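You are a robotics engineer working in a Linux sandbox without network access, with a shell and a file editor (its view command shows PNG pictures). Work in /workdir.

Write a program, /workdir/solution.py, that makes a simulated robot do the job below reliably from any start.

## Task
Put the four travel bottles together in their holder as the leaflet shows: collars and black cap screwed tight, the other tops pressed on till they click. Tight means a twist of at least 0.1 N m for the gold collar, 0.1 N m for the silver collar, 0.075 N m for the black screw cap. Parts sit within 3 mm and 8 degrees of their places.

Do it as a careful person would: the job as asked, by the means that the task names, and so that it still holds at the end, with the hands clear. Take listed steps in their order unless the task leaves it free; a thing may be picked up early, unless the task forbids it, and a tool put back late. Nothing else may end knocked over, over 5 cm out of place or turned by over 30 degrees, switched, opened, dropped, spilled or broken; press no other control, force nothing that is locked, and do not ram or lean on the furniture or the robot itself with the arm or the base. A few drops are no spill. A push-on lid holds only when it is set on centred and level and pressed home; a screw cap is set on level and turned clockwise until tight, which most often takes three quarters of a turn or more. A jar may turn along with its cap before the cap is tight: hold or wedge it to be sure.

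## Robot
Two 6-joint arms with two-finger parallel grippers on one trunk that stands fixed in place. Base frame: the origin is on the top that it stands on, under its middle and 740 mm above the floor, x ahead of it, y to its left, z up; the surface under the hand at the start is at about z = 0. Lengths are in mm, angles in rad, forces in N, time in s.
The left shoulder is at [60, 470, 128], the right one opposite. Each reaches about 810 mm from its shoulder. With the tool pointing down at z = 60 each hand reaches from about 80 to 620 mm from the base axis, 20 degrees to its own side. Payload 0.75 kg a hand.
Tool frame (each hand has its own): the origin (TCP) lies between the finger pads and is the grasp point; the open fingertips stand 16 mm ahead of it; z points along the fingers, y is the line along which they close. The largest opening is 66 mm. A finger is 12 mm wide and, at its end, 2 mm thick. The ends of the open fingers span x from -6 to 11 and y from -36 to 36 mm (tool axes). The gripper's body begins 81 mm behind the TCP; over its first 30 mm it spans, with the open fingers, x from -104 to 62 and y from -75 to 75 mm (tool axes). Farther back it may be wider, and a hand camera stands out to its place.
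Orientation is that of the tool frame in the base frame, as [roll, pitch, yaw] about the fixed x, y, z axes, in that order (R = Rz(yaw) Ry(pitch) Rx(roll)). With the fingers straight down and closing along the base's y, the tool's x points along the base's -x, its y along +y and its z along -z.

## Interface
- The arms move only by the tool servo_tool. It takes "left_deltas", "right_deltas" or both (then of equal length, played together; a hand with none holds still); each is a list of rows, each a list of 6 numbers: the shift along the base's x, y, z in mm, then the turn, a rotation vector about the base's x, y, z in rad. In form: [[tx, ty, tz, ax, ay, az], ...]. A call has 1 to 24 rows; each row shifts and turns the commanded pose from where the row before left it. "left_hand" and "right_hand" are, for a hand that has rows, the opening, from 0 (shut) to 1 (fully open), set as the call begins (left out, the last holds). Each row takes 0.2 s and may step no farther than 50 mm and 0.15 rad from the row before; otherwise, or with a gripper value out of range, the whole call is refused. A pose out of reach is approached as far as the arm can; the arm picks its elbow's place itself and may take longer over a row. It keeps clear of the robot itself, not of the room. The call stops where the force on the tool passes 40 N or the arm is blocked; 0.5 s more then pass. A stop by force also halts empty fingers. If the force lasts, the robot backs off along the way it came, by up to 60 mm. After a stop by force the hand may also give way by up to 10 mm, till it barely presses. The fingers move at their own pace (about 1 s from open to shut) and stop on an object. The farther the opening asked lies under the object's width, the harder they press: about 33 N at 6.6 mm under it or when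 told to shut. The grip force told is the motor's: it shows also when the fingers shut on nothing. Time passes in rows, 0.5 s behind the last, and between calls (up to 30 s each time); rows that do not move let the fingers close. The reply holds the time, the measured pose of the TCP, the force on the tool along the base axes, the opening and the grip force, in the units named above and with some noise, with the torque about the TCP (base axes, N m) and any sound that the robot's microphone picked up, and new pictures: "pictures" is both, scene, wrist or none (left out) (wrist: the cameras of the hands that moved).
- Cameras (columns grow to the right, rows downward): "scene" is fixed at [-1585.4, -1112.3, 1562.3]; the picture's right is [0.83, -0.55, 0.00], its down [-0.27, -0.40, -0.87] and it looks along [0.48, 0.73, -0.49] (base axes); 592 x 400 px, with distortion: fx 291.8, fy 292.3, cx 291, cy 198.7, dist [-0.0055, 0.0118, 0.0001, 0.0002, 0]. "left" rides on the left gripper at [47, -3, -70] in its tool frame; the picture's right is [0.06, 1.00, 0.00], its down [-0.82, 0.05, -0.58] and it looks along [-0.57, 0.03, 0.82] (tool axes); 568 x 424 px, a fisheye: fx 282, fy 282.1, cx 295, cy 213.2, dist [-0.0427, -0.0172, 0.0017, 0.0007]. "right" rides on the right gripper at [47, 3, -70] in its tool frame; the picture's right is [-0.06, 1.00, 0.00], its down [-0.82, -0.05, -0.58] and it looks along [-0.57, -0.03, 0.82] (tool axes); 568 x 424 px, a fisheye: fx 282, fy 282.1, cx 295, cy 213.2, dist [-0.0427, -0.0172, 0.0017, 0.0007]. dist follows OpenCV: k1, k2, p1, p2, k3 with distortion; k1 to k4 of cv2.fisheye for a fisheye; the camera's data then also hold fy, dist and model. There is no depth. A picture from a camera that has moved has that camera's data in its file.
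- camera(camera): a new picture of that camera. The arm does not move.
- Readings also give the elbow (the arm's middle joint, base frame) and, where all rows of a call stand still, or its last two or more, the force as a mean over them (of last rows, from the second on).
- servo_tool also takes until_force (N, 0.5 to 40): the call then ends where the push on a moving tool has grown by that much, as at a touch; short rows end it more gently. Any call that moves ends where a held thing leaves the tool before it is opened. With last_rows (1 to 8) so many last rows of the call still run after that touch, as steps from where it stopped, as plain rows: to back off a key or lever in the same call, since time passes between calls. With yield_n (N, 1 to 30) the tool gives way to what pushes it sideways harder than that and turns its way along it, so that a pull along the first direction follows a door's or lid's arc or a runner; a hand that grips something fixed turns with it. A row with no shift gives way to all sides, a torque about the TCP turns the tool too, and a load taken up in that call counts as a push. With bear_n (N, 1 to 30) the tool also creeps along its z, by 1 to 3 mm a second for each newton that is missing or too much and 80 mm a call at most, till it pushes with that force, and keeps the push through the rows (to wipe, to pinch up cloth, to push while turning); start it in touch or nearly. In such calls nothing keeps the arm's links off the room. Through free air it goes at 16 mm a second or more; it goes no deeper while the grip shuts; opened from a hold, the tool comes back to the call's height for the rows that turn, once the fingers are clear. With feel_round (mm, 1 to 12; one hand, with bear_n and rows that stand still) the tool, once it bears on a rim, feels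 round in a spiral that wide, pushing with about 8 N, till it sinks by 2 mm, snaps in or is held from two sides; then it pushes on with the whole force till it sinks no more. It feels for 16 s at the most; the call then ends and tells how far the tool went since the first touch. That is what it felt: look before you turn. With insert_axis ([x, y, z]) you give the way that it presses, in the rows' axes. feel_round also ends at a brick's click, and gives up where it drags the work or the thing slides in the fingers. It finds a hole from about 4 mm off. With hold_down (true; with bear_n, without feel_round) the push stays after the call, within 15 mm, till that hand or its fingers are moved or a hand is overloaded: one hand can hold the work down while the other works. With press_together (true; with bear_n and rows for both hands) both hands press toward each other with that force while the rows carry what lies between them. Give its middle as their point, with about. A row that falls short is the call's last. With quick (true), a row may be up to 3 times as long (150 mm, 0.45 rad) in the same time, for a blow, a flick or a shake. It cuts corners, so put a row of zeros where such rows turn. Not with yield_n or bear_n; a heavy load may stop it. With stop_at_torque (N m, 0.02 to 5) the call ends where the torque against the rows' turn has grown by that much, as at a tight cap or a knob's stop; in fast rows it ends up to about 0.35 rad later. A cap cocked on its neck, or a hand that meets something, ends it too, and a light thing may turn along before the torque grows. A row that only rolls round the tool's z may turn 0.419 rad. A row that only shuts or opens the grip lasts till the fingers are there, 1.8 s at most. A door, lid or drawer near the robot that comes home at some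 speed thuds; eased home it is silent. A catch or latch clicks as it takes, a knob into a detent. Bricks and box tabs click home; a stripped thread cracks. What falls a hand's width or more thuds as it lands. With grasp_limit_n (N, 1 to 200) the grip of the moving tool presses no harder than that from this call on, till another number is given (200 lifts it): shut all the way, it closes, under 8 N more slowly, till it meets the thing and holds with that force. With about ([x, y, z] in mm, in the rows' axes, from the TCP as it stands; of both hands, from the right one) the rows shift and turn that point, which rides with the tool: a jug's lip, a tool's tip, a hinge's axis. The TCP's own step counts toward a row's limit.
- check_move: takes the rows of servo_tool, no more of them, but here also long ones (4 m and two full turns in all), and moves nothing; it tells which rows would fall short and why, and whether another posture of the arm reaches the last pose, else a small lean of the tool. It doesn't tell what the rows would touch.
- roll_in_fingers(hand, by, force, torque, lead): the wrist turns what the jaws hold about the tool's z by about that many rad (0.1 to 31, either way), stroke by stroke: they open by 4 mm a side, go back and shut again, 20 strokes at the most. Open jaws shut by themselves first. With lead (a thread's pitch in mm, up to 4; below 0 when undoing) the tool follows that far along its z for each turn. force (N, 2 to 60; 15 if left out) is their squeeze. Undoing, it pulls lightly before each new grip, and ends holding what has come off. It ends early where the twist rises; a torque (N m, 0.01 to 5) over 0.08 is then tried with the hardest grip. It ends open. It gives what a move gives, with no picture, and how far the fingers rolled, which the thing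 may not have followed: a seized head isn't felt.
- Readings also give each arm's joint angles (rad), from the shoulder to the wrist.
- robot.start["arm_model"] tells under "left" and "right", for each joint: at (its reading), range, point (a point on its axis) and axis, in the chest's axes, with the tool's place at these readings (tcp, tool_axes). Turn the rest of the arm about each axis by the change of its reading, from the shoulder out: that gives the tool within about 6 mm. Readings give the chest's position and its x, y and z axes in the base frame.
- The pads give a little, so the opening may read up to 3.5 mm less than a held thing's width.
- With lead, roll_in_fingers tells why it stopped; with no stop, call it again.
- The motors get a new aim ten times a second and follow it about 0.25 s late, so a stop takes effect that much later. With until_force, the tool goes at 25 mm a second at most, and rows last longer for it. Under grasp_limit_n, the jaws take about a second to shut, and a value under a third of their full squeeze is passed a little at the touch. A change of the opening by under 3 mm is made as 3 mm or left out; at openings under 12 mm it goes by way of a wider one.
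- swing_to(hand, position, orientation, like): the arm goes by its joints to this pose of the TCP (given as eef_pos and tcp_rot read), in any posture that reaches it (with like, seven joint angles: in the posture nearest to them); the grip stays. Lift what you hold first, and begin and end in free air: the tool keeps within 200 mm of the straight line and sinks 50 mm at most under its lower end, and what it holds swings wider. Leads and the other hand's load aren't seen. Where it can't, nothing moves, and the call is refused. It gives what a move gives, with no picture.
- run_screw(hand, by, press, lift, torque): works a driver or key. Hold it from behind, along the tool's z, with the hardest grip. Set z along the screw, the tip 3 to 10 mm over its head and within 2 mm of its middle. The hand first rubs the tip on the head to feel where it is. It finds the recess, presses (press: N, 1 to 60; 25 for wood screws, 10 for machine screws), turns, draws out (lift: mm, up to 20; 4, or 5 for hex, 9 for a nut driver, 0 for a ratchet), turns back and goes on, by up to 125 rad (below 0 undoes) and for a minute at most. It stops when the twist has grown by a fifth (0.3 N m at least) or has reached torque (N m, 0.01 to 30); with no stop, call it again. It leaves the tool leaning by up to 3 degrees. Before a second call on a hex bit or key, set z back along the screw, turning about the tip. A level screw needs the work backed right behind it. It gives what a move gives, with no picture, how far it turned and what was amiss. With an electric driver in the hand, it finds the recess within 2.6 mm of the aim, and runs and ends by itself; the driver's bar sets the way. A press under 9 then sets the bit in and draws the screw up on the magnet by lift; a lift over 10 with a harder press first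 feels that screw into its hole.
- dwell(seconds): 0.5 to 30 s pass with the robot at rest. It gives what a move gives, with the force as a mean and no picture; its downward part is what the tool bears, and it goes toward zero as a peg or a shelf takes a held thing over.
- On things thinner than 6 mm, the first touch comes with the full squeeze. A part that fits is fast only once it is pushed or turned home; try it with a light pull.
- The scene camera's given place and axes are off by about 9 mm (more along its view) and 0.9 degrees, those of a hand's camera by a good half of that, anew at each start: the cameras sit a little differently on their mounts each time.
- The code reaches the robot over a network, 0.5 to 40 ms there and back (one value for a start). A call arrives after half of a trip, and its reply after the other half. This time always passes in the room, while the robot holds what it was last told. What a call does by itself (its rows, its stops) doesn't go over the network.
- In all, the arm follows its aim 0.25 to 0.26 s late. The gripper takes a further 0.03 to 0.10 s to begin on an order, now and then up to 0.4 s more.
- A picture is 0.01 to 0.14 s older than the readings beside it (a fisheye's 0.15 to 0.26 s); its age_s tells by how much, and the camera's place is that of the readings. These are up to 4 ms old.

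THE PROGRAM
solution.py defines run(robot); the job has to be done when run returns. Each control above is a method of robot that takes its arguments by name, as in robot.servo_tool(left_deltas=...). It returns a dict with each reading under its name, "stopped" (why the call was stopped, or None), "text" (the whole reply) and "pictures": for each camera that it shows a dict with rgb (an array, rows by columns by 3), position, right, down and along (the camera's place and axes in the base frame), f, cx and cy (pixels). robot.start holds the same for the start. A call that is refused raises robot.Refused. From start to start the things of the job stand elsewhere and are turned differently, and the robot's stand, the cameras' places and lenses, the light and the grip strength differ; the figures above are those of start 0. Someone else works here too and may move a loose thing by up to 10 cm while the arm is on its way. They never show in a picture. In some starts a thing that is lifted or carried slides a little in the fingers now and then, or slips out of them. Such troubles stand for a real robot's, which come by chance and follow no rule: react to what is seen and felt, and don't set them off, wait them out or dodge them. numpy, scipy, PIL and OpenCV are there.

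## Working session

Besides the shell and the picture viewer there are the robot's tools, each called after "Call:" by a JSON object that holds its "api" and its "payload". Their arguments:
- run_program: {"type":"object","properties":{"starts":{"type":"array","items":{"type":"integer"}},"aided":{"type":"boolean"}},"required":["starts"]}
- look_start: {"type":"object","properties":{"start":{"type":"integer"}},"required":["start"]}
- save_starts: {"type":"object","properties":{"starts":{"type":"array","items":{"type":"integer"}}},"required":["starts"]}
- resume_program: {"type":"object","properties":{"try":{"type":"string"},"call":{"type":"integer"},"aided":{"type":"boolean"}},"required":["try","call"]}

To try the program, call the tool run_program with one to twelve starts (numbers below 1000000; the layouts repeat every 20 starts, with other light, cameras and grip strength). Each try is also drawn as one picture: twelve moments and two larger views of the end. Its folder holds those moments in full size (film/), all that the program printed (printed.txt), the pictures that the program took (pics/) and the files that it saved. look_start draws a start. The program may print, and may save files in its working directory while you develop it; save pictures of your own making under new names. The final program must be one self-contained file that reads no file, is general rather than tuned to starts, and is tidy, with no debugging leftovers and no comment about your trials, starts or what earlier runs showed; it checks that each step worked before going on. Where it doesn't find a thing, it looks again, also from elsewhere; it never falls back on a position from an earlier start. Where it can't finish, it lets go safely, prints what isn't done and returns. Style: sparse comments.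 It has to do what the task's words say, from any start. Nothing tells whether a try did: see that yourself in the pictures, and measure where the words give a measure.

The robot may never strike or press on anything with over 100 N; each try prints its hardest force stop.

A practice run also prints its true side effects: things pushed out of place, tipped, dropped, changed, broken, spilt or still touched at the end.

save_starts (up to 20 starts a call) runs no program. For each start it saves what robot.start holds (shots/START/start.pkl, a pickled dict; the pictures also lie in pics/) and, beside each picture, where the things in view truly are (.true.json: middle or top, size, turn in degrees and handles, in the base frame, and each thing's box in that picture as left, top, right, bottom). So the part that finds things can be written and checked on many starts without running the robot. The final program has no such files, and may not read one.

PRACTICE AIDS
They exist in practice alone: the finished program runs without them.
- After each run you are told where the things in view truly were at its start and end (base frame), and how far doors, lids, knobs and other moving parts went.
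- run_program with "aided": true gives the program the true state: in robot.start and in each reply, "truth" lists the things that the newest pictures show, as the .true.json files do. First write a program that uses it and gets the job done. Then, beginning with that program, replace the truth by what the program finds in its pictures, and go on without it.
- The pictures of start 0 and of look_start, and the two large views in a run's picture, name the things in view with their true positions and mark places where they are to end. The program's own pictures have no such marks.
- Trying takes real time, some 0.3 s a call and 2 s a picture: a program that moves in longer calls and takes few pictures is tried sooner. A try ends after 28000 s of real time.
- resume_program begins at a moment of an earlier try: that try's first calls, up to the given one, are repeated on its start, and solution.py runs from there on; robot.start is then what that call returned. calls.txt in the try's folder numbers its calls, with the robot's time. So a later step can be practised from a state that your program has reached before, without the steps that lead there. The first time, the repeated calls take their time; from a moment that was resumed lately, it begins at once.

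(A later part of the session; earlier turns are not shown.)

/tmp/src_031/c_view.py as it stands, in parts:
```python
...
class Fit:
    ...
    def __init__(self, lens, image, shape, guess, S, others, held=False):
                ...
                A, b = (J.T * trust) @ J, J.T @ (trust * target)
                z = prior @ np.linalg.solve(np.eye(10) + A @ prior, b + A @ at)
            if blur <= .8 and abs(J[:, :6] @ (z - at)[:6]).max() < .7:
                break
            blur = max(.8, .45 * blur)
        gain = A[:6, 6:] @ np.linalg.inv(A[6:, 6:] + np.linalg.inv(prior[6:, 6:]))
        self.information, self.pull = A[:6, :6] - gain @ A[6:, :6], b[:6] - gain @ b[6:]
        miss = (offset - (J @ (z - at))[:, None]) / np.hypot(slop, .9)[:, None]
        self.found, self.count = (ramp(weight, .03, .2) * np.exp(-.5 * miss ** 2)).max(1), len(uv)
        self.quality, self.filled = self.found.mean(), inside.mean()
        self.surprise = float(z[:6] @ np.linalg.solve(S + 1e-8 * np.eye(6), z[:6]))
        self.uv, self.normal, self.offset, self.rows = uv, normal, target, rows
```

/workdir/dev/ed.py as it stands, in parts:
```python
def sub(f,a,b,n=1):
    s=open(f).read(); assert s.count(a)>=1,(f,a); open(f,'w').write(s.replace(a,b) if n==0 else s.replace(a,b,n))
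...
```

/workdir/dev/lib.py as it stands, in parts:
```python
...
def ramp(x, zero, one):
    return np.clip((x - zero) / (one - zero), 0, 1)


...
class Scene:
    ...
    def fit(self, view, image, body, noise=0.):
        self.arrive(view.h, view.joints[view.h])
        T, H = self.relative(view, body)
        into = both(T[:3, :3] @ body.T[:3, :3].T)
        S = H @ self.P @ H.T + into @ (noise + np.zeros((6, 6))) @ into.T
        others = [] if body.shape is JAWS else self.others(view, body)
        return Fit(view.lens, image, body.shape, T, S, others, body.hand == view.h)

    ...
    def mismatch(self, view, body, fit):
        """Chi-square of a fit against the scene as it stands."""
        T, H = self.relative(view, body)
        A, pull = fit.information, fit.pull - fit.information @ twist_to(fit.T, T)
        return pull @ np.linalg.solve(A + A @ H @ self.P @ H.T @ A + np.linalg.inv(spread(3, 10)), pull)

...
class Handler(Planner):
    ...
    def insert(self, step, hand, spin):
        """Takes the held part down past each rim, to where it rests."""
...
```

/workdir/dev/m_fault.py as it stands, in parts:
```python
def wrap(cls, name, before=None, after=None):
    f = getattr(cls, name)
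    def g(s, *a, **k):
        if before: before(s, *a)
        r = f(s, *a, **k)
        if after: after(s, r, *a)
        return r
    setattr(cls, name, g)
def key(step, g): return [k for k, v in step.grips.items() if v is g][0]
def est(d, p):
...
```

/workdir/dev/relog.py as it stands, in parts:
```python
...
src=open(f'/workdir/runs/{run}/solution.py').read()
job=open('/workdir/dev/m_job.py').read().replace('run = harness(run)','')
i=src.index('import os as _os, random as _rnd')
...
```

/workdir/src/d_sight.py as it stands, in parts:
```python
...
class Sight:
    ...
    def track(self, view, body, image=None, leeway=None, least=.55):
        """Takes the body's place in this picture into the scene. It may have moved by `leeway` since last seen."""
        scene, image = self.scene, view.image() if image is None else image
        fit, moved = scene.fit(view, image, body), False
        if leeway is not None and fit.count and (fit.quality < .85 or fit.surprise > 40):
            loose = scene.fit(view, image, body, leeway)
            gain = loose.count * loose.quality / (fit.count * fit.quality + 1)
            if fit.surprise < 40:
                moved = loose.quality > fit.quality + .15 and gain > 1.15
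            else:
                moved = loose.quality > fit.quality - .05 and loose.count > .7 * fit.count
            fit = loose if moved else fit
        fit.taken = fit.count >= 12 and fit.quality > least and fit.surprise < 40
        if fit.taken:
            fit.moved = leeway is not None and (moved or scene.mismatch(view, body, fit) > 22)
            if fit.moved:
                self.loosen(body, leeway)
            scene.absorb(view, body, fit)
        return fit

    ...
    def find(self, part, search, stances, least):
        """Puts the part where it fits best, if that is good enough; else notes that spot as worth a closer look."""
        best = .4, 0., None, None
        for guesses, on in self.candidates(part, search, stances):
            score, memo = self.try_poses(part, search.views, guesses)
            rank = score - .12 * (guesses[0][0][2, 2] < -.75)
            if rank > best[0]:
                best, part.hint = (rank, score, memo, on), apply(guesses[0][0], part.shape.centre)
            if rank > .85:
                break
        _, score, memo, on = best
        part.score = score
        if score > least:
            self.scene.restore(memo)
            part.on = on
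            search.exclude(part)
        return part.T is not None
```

```bash
cd /workdir && cat src/d_scene.py src/d_search.py
```

```text
# ---------------------------------------------------------------- where things and hands truly are

# For each arm: joint zeros, joint flex under load, base pose, camera mount, and what the model leaves out.
ZERO, FLEX, BASE, MOUNT, REST = slice(0, 6), slice(6, 10), slice(10, 16), slice(16, 22), slice(22, 28)
ARM_SIGMA = np.r_[np.array([1.5, 1.2, 1.2, 4, 1.5, 2.5, .4, .8, 1, 1]) * DEG, 3, 3, 2, [.4 * DEG] * 3,
                  5, 5, 5, [.9 * DEG] * 3, .7, .7, .7, [.2 * DEG] * 3]


def spread(shift, turn):
    """Covariance of a pose from its deviations in mm and degrees."""
    return np.diag(np.r_[np.broadcast_to(shift, 3), np.broadcast_to(turn, 3) * DEG] ** 2)


def both(R):
    return np.kron(np.eye(2), R)


class Body:
    """T is the pose on the table, or in the tool's frame while a hand holds it; None while it is lost."""

    def __init__(self, name, shape):
        self.name, self.shape, self.T, self.hand, self.at = name, shape, None, None, None


class Scene:
    """One Kalman filter over both arms' errors and all bodies' poses."""

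    def __init__(self, link, bodies):
        self.link, self.bodies = link, bodies
        self.at = {h: slice(28 * i, 28 * i + 28) for i, h in enumerate(HANDS)}
        for i, body in enumerate(bodies):
            body.at = slice(56 + 6 * i, 62 + 6 * i)
        self.x = np.zeros(56)
        self.P = np.diag(np.r_[ARM_SIGMA, ARM_SIGMA, np.zeros(6 * len(bodies))] ** 2)
        self.seen_from = {h: link.joints(h) for h in HANDS}
        self.mounts, self.grey = {}, {h: np.full(3, 160, np.float32) for h in HANDS}
        self.jaws = {h: Body('jaws', JAWS) for h in HANDS}
        for h in HANDS:
            picture, reply = link.reply['pictures'][h], link.reply
            u, _, vt = np.linalg.svd(np.array([picture['right'], picture['down'], picture['along']]).T)
            tool = pose(Rotation.from_euler('xyz', reply[h + '_tcp_rot']).as_matrix(), reply[h + '_eef_pos'])
            self.mounts[h] = inv(tool) @ pose(u @ vt, picture['position'])
            self.jaws[h].T, self.jaws[h].hand = np.eye(4), h

    def kept(self, h, q):
        moved = norm(q - self.seen_from[h])
        return math.exp(-(moved + .03 * (moved > 0)) / .4)

    def tool(self, h, q=None):
        """The true tool pose at these joint readings, and its rate with the state."""
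        q = self.link.joints(h) if q is None else q
        x, load, kept = self.x[self.at[h]], gravity_load(h, q)[1:5], self.kept(h, q)
        true = q + x[ZERO] + np.r_[0, x[FLEX] * load, 0]
        T, rates = shifted(fk(h, true), -shoulder(h)), jacobian(h, true)
        J = np.zeros((6, len(self.P)))
        J[:, self.at[h]] = np.c_[rates, rates[:, 1:5] * load, carry_over(T[:3, 3]), np.zeros((6, 6)), kept * np.eye(6)]
        return nudged(pose(rot(x[BASE][3:]), shoulder(h) + x[BASE][:3]) @ T, kept * x[REST]), J

    def joints_for(self, h, goal):
        """The readings at which the true tool stands at `goal`; None if out of reach."""
        x = self.x[self.at[h]]
        goal = shifted(inv(pose(rot(x[BASE][3:]), shoulder(h) + x[BASE][:3])) @ goal, shoulder(h))
        q = ik(h, goal)
        for _ in range(2):
            if q is None:
                return None
            true = ik(h, nudged(goal, -self.kept(h, q) * x[REST]))
            q = None if true is None else true - x[ZERO] - np.r_[0, x[FLEX] * gravity_load(h, q)[1:5], 0]
        return q if slack(q) > 0 else None

    def riding(self, h, q, T, at):
        tool, J = self.tool(h, q)
        J = carry_over(tool[:3, :3] @ T[:3, 3]) @ J
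        if at:
            J[:, at] += both(tool[:3, :3])
        return tool @ T, J

    def mount(self, h):
        return nudged(self.mounts[h], self.x[self.at[h]][MOUNT])

    def camera(self, view):
        first = self.at[view.h].start + MOUNT.start
        return self.riding(view.h, view.joints[view.h], self.mount(view.h), slice(first, first + 6))

    def placed(self, body, view=None):
        if body.hand:
            return self.riding(body.hand, view and view.joints[body.hand], body.T, body.at)
        J = np.zeros((6, len(self.P)))
        J[:, body.at] = np.eye(6)
        return body.T, J

    def relative(self, view, body):
        (C, JC), (T, JT) = self.camera(view), self.placed(body, view)
        return inv(C) @ T, both(C[:3, :3].T) @ (JT - carry_over(T[:3, 3] - C[:3, 3]) @ JC)

    def put(self, body, T, noise, J=None, hand=None):
        """Gives the body a new pose whose error is J times the state's error, plus noise."""
        J = np.zeros((6, len(self.P))) if J is None else J
        rows = J @ self.P
        own = rows @ J.T + noise
        self.P[body.at], self.P[:, body.at] = rows, rows.T
        self.P[body.at, body.at] = own
        body.T, body.hand = T, hand

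    def put_on(self, body, parent, T, noise):
        J = carry_over(parent.T[:3, :3] @ T[:3, 3]) @ self.placed(parent)[1]
        self.put(body, parent.T @ T, noise, J)

    def put_in_hand(self, body, h, noise):
        self.arrive(h, self.link.joints(h))
        (tool, JH), (T, JT) = self.tool(h), self.placed(body)
        J = both(tool[:3, :3].T) @ (JT - carry_over(T[:3, 3] - tool[:3, 3]) @ JH)
        self.put(body, inv(tool) @ T, noise, J, h)

    def let_go(self, body, noise):
        self.arrive(body.hand, self.link.joints(body.hand))
        T, J = self.placed(body)
        self.put(body, T, noise, J)

    def know(self, body, H, miss, sigma):
        """Takes in that H times a twist of the body's pose should be `miss`."""
        PH = self.P[:, body.at] @ H.T
        gain = PH @ np.linalg.inv(H @ PH[body.at] + np.diag(np.square(sigma)))
        self.move_by(gain @ miss)
        self.P = self.P - gain @ PH.T

    def arrive(self, h, q):
        kept, first = self.kept(h, q), self.at[h].start + REST.start
        rest = slice(first, first + 6)
        self.x[rest] *= kept
        self.P[rest] *= kept
        self.P[:, rest] *= kept
        self.P[rest, rest] += np.diag((1 - kept ** 2) * ARM_SIGMA[REST] ** 2)
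        self.seen_from[h] = q

    def view(self, h, picture):
        view = View(picture, h, {k: self.link.joints(k) for k in HANDS}, {k: self.link.opening(k) for k in HANDS})
        view.balance(self.camera(view)[0], self.grey[h])
        self.grey[h] = view.grey
        return view

    def hands_in(self, view):
        for h in HANDS:
            tool = self.tool(h, view.joints[h])[0]
            for side, shape in FINGERS.items():
                yield shape, tool @ pose(p=(0, side * view.openings[h] / 2, 0))
            if h != view.h:
                yield WRIST_PARTS, tool

    def others(self, view, body=None):
        """Everything else that can be in the way of the view, in the camera's frame."""
        into = inv(self.camera(view)[0])
        shapes = [(b.shape, self.placed(b, view)[0]) for b in self.bodies if b is not body and b.T is not None]
        return [(shape, into @ T) for shape, T in shapes + list(self.hands_in(view))]

    def fit(self, view, image, body, noise=0.):
        self.arrive(view.h, view.joints[view.h])
        T, H = self.relative(view, body)
        into = both(T[:3, :3] @ body.T[:3, :3].T)
        S = H @ self.P @ H.T + into @ (noise + np.zeros((6, 6))) @ into.T
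        others = [] if body.shape is JAWS else self.others(view, body)
        return Fit(view.lens, image, body.shape, T, S, others, body.hand == view.h)

    def move_by(self, step):
        self.x = self.x + step[:56]
        for body in self.bodies:
            if body.T is not None and step[body.at].any():
                body.T = nudged(body.T, step[body.at])

    def mismatch(self, view, body, fit):
        """Chi-square of a fit against the scene as it stands."""
        T, H = self.relative(view, body)
        A, pull = fit.information, fit.pull - fit.information @ twist_to(fit.T, T)
        return pull @ np.linalg.solve(A + A @ H @ self.P @ H.T @ A + np.linalg.inv(spread(3, 10)), pull)

    def absorb(self, view, body, fit):
        self.arrive(view.h, view.joints[view.h])
        total = np.zeros(len(self.P))
        for _ in range(4):
            T, H = self.relative(view, body)
            PH = self.P @ H.T
            gain = PH @ np.linalg.inv(np.eye(6) + fit.information @ H @ PH)
            step = gain @ (fit.pull - fit.information @ (twist_to(fit.T, T) - H @ total)) - total
            total += step
            self.move_by(step)
            if norm((H @ step)[3:]) < .01:
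                break
        self.P = self.P - gain @ fit.information @ PH.T
        self.P = (self.P + self.P.T) / 2

    def memo(self):
        return self.x.copy(), self.P.copy(), dict(self.seen_from), [(b.T, b.hand) for b in self.bodies]

    def restore(self, memo):
        self.x, self.P, self.seen_from = memo[0].copy(), memo[1].copy(), dict(memo[2])
        for body, (T, hand) in zip(self.bodies, memo[3]):
            body.T, body.hand = T, hand
# ---------------------------------------------------------------- finding things

CELL = 3.
GRID = np.dstack(np.meshgrid(np.arange(-45, 720, CELL), np.arange(-600, 600, CELL), indexing='ij')).astype(np.float32)


def main_look(shape):
    return LOOK_NAMES[int(np.median(shape.edges[:, 14]))]


class Search:
    """Lays the views over one another on a level plane, leaving out what known things cover."""

    def __init__(self, scene, views):
        self.scene, self.views = scene, views
        self.cameras = [scene.camera(view)[0] for view in views]
        self.rays = {view.h: view.lens.rays(3) for view in views}
        self.free = []
        for view, camera in zip(views, self.cameras):
            self.free.append(np.ones(self.rays[view.h].shape[:2], np.uint8))
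            for shape, T in scene.others(view) + [(shape, inv(camera) @ T) for shape, T in STANDING]:
                self.cover(len(self.free) - 1, shape, T)

    def cover(self, i, shape, T):
        rays = self.rays[self.views[i].h]
        self.free[i] &= np.isinf(crossings(shape, T, rays.reshape(-1, 3), 3.)).reshape(rays.shape[:2])

    def exclude(self, body):
        for i, camera in enumerate(self.cameras):
            self.cover(i, body.shape, inv(camera) @ body.T)

    def layers(self, z):
        for view, camera, free in zip(self.views, self.cameras, self.free):
            into = inv(camera).astype(np.float32)
            P = GRID @ into[:3, :2].T + (into[:3, 2] * np.float32(z) + into[:3, 3])
            uv = view.lens.project(P)
            weight = view.lens.shows(uv) * sample(free, uv / 3, cv2.INTER_NEAREST) * (norm(P) / 300) ** -3
            yield to_hsv(sample(view.rgb, uv) / view.grey), weight

    def evidence(self, z, look, rule=None):
        """How much each cell looks like `look`, and how well it is seen."""
        total, seen = 0, 0
        for hsv, weight in self.layers(z):
            like = likeness(hsv, LOOKS[look])
            if rule:
                like = like * rule(hsv[..., 2], like * weight)
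            total, seen = total + like * weight, seen + weight
        return total / (seen + .02), seen / (seen + .05)

    def fixture(self, body, scales=(1.,)):
        """The best match of the body's plan view: score, pose, scale."""
        z, look, rectangles = PLANS[body.name]
        like, seen = self.evidence(z, look, brightest if look == 'wood' else lambda v, _: ramp(v, 1.05, 1.2))
        field, best = ((2 * like - 1) * seen).astype(np.float32), (-np.inf,)
        x, y = np.meshgrid(np.arange(-70, 71, CELL), np.arange(-240, 241, CELL), indexing='ij')
        for yaw in np.arange(-10, 11, 2) * DEG:
            for scale in scales:
                u, v = (x * math.cos(yaw) + y * math.sin(yaw)) / scale, (y * math.cos(yaw) - x * math.sin(yaw)) / scale
                plan = np.zeros(x.shape, np.float32)
                for cx, cy, hx, hy, weight in rectangles:
                    plan[(abs(u - cx) < hx) & (abs(v - cy) < hy)] = weight
                score = cv2.filter2D(field, -1, plan / abs(plan).sum(), borderType=cv2.BORDER_CONSTANT)
                if score.max() > best[0]:
                    spot = GRID[np.unravel_index(score.argmax(), score.shape)]
                    best = score.max(), pose(rz(yaw), [*spot, 0]), scale
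        return best

    def spots(self, part, z, size):
        """Places that look like the part, the likeliest first."""
        look = main_look(part.shape)
        rules = {'white': lambda v, _: ramp(against_ground(v), 1.03, 1.12),
                 'silver': lambda v, _: ramp(abs(against_ground(v) - 1), .1, .25)}
        like = self.evidence(z, look, rules.get(look))[0].astype(np.float32)
        near, far = (cv2.GaussianBlur(like, (0, 0), k * size / CELL) for k in (.3, 1.))
        score = near - far
        peaks = np.argwhere((score == cv2.dilate(score, np.ones((7, 7)))) & (score > .06))
        return sorted(((score[i, j], GRID[i, j]) for i, j in peaks), key=lambda p: -p[0])


def brightest(v, weight):
    strong = weight > .1 * weight.max()
    return ramp(v / np.percentile(v[strong], 80), .65, .8) if strong.any() else 0


def against_ground(v):
    return v * 128 / np.maximum(cv2.medianBlur(np.clip(v * 128, 0, 255).astype(np.uint8), 19), 1)
```

```bash
cd /workdir && grep -ln "\.uv\b\|\.offset\b" dev/*.py /tmp/*.py 2>/dev/null; cat src/a_geo.py src/b_shapes.py
```

```text
dev/lib.py
dev/rp.py
/tmp/g.py
/tmp/jaw.py
/tmp/lib_020.py
/tmp/lib_021.py
import itertools
import math

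import cv2
import numpy as np
from scipy.spatial import ConvexHull
from scipy.spatial.transform import Rotation

# ---------------------------------------------------------------- geometry and arm kinematics

HANDS = ('left', 'right')
SIDE = {'left': -1., 'right': 1.}
OTHER = {'left': 'right', 'right': 'left'}
UP = np.array([0., 0., 1.])
DEG = math.pi / 180
UPPER_ARM, FOREARM, WRIST = (60., 300.), 300., 199.7
JOINT_MIN = np.array([-1.2, -1.1, .36, -2.3, .15, -2.95])
JOINT_MAX = np.array([2.6, 1.17, 2.95, 2.3, 2.13, 2.95])
STROKE = 66.


def rot(w):
    return cv2.Rodrigues(np.asarray(w, float))[0]


def rotvec(R):
    return Rotation.from_matrix(R).as_rotvec()


def norm(v):
    return np.sqrt((np.asarray(v) ** 2).sum(-1))


def unit(v):
    return np.asarray(v, float) / np.maximum(norm(v), 1e-12)[..., None]


def cross(a, b):
    a, b = np.asarray(a), np.asarray(b)
    return a[..., [1, 2, 0]] * b[..., [2, 0, 1]] - a[..., [2, 0, 1]] * b[..., [1, 2, 0]]


def ramp(x, zero, one):
    return np.clip((x - zero) / (one - zero), 0, 1)


def ry(a):
    c, s = math.cos(a), math.sin(a)
    return np.array([[c, 0, s], [0, 1., 0], [-s, 0, c]])


def rz(a):
    c, s = math.cos(a), math.sin(a)
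    return np.array([[c, -s, 0], [s, c, 0], [0, 0, 1.]])


def pose(R=np.eye(3), p=(0, 0, 0)):
    T = np.eye(4)
    T[:3, :3], T[:3, 3] = R, p
    return T


def inv(T):
    return pose(T[:3, :3].T, -T[:3, :3].T @ T[:3, 3])


def apply(T, P):
    return np.asarray(P) @ T[:3, :3].T + T[:3, 3]


def shifted(T, d):
    return pose(T[:3, :3], T[:3, 3] + d)


def nudged(T, twist):
    return pose(rot(twist[3:6]) @ T[:3, :3], T[:3, 3] + twist[:3])


def twist_to(T, goal):
    return np.r_[goal[:3, 3] - T[:3, 3], rotvec(goal[:3, :3] @ T[:3, :3].T)]


def carry_over(lever):
    """Maps a twist about one point to the same twist about the point `lever` away."""
    A = np.eye(6)
    A[:3, 3:] = cross(np.eye(3), lever).T
    return A


def turn_onto(a, b):
    c = cross(a, b)
    return rot(unit(c) * math.atan2(norm(c), a @ b))


def tool_axes(heading, tilt):
    """Fingers down, leaning forward along `heading` by `tilt`; the camera is behind them."""
    return rz(heading) @ ry(math.pi - tilt)


def shoulder(h):
    return np.array([60., -470. * SIDE[h], 128.])


def chain(h, q):
    """Tool pose, and a point and the axis of each joint."""
    s, base = SIDE[h], shoulder(h)
    R1 = rz(s * q[0])
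    elbow = base + R1 @ ry(q[1]) @ np.array([UPPER_ARM[0], 0, UPPER_ARM[1]])
    R3 = R1 @ ry(q[1] + q[2])
    wrist = elbow + FOREARM * R3[:, 2]
    R4 = R3 @ rz(s * q[3])
    R = R4 @ ry(q[4]) @ rz(s * q[5])
    points = np.array([base, base, elbow, wrist, wrist, wrist])
    axes = np.array([s * UP, R1[:, 1], R1[:, 1], s * R3[:, 2], R4[:, 1], s * R[:, 2]])
    return pose(R, wrist + WRIST * R[:, 2]), points, axes


def fk(h, q):
    return chain(h, q)[0]


def jacobian(h, q):
    T, points, axes = chain(h, q)
    return np.r_[cross(axes, T[:3, 3] - points).T, axes.T]


def ik(h, T):
    s, a, b = SIDE[h], math.hypot(*UPPER_ARM), FOREARM
    x, y, z = T[:3, 3] - WRIST * T[:3, 2] - shoulder(h)
    d = math.sqrt(x * x + y * y + z * z)
    if not 60 < d < a + b:
        return None
    azimuth = math.atan2(y, x)
    upper = math.atan2(math.hypot(x, y), z) - math.acos((a * a + d * d - b * b) / (2 * a * d))
    fore = upper + math.pi - math.acos((a * a + b * b - d * d) / (2 * a * b))
    lift = upper - math.atan2(*UPPER_ARM)
    M = (rz(azimuth) @ ry(fore)).T @ T[:3, :3]
    return np.array([s * azimuth, lift, fore - lift, s * math.atan2(M[1, 2], M[0, 2]),
                     math.acos(min(1, max(-1, M[2, 2]))), s * math.atan2(M[2, 1], -M[2, 0])])


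def slack(q):
    """Distance to the nearest joint limit; negative where the posture is not allowed."""
    return -1. if q is None else min((q - JOINT_MIN).min(), (JOINT_MAX - q).min())


def gravity_load(h, q):
    T, points, axes = chain(h, q)
    masses = ((.8, .35 * points[1] + .65 * points[2], 2), (.35, .6 * points[2] + .4 * points[3], 3),
              (.4, .2 * points[2] + .8 * points[3], 4), (.7, points[3] + 85 * T[:3, 2] - 8 * T[:3, 0], 6))
    torque = np.zeros(6)
    for mass, centre, n in masses:
        arm = (centre - points[:n]) / 1000
        torque[:n] += 9.81 * mass * (axes[:n, 1] * arm[:, 0] - axes[:n, 0] * arm[:, 1])
    return torque
# ---------------------------------------------------------------- shapes

# Colours relative to the table's grey: hue and its spread (degrees), saturation range, brightness range.
LOOKS = {
    'blue': (227, 22, .25, 2, .12, 9), 'green': (132, 35, .25, 2, .10, 9), 'orange': (22, 7, .54, 2, .25, 9),
    'magenta': (342, 12, .45, 2, .25, 9), 'red': (4, 10, .48, 2, .25, 9), 'gold': (52, 11, .25, 2, .15, 9),
    'pink': (348, 18, .25, 2, .35, 9), 'wood': (35, 10, .25, .72, .30, 9), 'black': (0, 999, -1, .35, -1, .72),
    'white': (0, 999, -1, .22, .62, 9), 'silver': (0, 999, -1, .30, .12, 9)}
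LOOK_NAMES = list(LOOKS)
LOOK_TABLE = np.array(list(LOOKS.values()), np.float32)
OUTLINE, CREASE, FOOT, RIM = range(4)


def edge_points(a, b, n1, n2, kind, look, slop):
    """Rows of: point, tangent, the two face normals, length, kind of edge, look, and how far off it may lie."""
    length = norm(b - a)
    n = max(1, round(length / 1.5))
    rest = np.r_[(b - a) / length, n1, n2, length / n, kind, LOOK_NAMES.index(look), slop]
    return np.c_[a + np.outer((np.arange(n) + .5) / n, b - a), np.tile(rest, (n, 1))]


class Solid:
    """A convex piece. Without a look it only hides and obstructs."""

    def __init__(self, points, look=None, slop=.1):
        points = np.array(points, float)
        hull = ConvexHull(points)
        self.planes = np.unique(hull.equations.round(4), axis=0)
        self.corners = points[hull.vertices]
        self.centre = (points.min(0) + points.max(0)) / 2
        self.radius = norm(points - self.centre).max()
        self.edges = []
        normals = hull.equations[:, :3]
        for i, k in np.argwhere(hull.neighbors > np.arange(len(normals))[:, None]) if look else ():
            n1, n2 = sorted((normals[i], normals[hull.neighbors[i, k]]), key=lambda n: -n[2])
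            if n1 @ n2 < .9999:
                a, b = points[np.delete(hull.simplices[i], k)]
                kind = OUTLINE if look != 'wood' else CREASE if n1[2] > .9 else FOOT
                self.edges.append(edge_points(a, b, n1, n2, kind, look, slop + .3 * (kind == FOOT)))


class Shape:
    def __init__(self, *solids, rims=()):
        self.solids = solids
        self.edges = np.vstack([np.zeros((0, 16))] + [e for s in solids for e in s.edges] + list(rims))
        self.corners = np.vstack([s.corners for s in solids])
        self.low, self.high = self.corners.min(0), self.corners.max(0)
        self.centre = (self.low + self.high) / 2
        self.radius = norm(self.corners - self.centre).max()

    def distance(self, points):
        return np.min([(points @ s.planes[:, :3].T + s.planes[:, 3]).max(1) for s in self.solids], 0)


def ring(z, half, corner=None, n=24):
    corner = half if corner is None else corner
    angle = (np.arange(n) + .5) * 2 * math.pi / n
    around = np.c_[np.cos(angle), np.sin(angle)]
    return np.c_[np.sign(around) * (half - corner) + around * corner * 1.004, np.full(n, z)]


def turned(look, *rings, n=24, slop=.2):
    return Solid(np.vstack([ring(*r, n=n) for r in rings]), look, slop)


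def box(x, y, z, look=None):
    return Solid([(a, b, c) for a in x for b in y for c in z], look)


def opening(points, normal, look, slop=.3):
    points = np.array(points, float)
    return np.vstack([edge_points(a, b, normal, points.mean(0) - (a + b) / 2, RIM, look, slop)
                      for a, b in zip(points, np.roll(points, 1, 0))])


def square(y, half, z):
    return [(-half, y - half, z), (half, y - half, z), (half, y + half, z), (-half, y + half, z)]


def bottle(look, half, corner, shoulder_z, neck_z, top, neck, height):
    return Shape(turned(look, (0, half - .8, corner - .5), (1, half, corner), (shoulder_z, half, corner),
                        (neck_z, top, corner)),
                 turned(look, (neck_z, neck), (height - 1, neck), (height, neck - .7)))


def finger(side):
    frame = [(-1, 0, 16), (8.8, 0, 16), (-1, 1.5, 16), (8.8, 1.8, 16), (-26, 6.8, -52), (-26, 27, -52), (-21, 24, -36),
             (26, 6.8, -51), (26, 27, -51), (19, 24, -35), (-23, 7.4, -58), (24, 7.4, -58), (-23, 27, -58), (24, 27, -58)]
    return Shape(Solid(np.array(frame) * [1, side, 1]), box((-18.5, 18.5), (7.4 * side, 27.5 * side), (-82, -55)))


# Finger edges that the hand's own camera sees against the background: both ends, and the way out of the finger.
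JAW_EDGES = np.array([
    [-1.1, -.06, 15.6, -24.06, 6.34, -47.37, -1, 0, 0], [0, -.07, 15.92, 7.5, -.02, 16.02, 0, -1, 1],
    [8.85, 1.97, 15.6, 17.01, 20.2, -25.61, 1, 1, 0], [-18.08, 7.61, -56.62, -18.69, 7.87, -61.58, -1, 0, 0],
    [6.02, 7.43, -55.71, 14.02, 7.49, -55.7, 0, 0, 1], [10.74, 4.55, -42.96, 15.1, 7.09, -48.26, -1, 0, -1]])


def open_jaws(edges):
    rims = []
    for side in (1, -1):
        for a, b, outward in edges.reshape(-1, 3, 3) * [1, side, 1]:
            apart = np.array([0, side * STROKE / 2, 0])
            rims.append(edge_points(a + apart, b + apart, np.array([1, -side, -1]), outward, RIM, 'black', 0))
    return Shape(box((-1, 1), (-1, 1), (-91, -89)), rims=rims)
```

```bash
cd /workdir && cat > /tmp/e.py <<'EOF'
import sys; sys.path.insert(0,'dev')
from ed import *
sub('src/d_sight.py', """            fit.moved = leeway is not None and (moved or scene.mismatch(view, body, fit) > 22)
            if fit.moved:
""", """            if leeway is not None and (moved or scene.mismatch(view, body, fit) > 22):
""")
sub('src/d_sight.py', "        part.score = score\n", "")
sub('src/c_view.py', """        self.uv, self.normal, self.offset, self.rows = uv, normal, target, rows
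""", "")
sub('src/c_view.py', """        self.found, self.count = (ramp(weight, .03, .2) * np.exp(-.5 * miss ** 2)).max(1), len(uv)
""", """        self.found = (ramp(weight, .03, .2) * np.exp(-.5 * miss ** 2)).max(1)
        self.rows, self.count = rows, len(rows)
""")
for f in ('dev/m_job.py','dev/m_fault.py'):
    sub(f, "def key(step, g)", """wrap(Sight, 'find', before=lambda s, p, *a: setattr(p, 'score', 0.))
wrap(Sight, 'try_poses', after=lambda s, r, p, *a: setattr(p, 'score', max(p.score, r[0])))
def key(step, g)""")
EOF
python /tmp/e.py; python build.py dev/m_job.py && python -c "import ast;ast.parse(open('solution.py').read())" && python -m pyflakes dev/lib.py 2>&1 | head
```

```text
python3.13: No module named pyflakes
```

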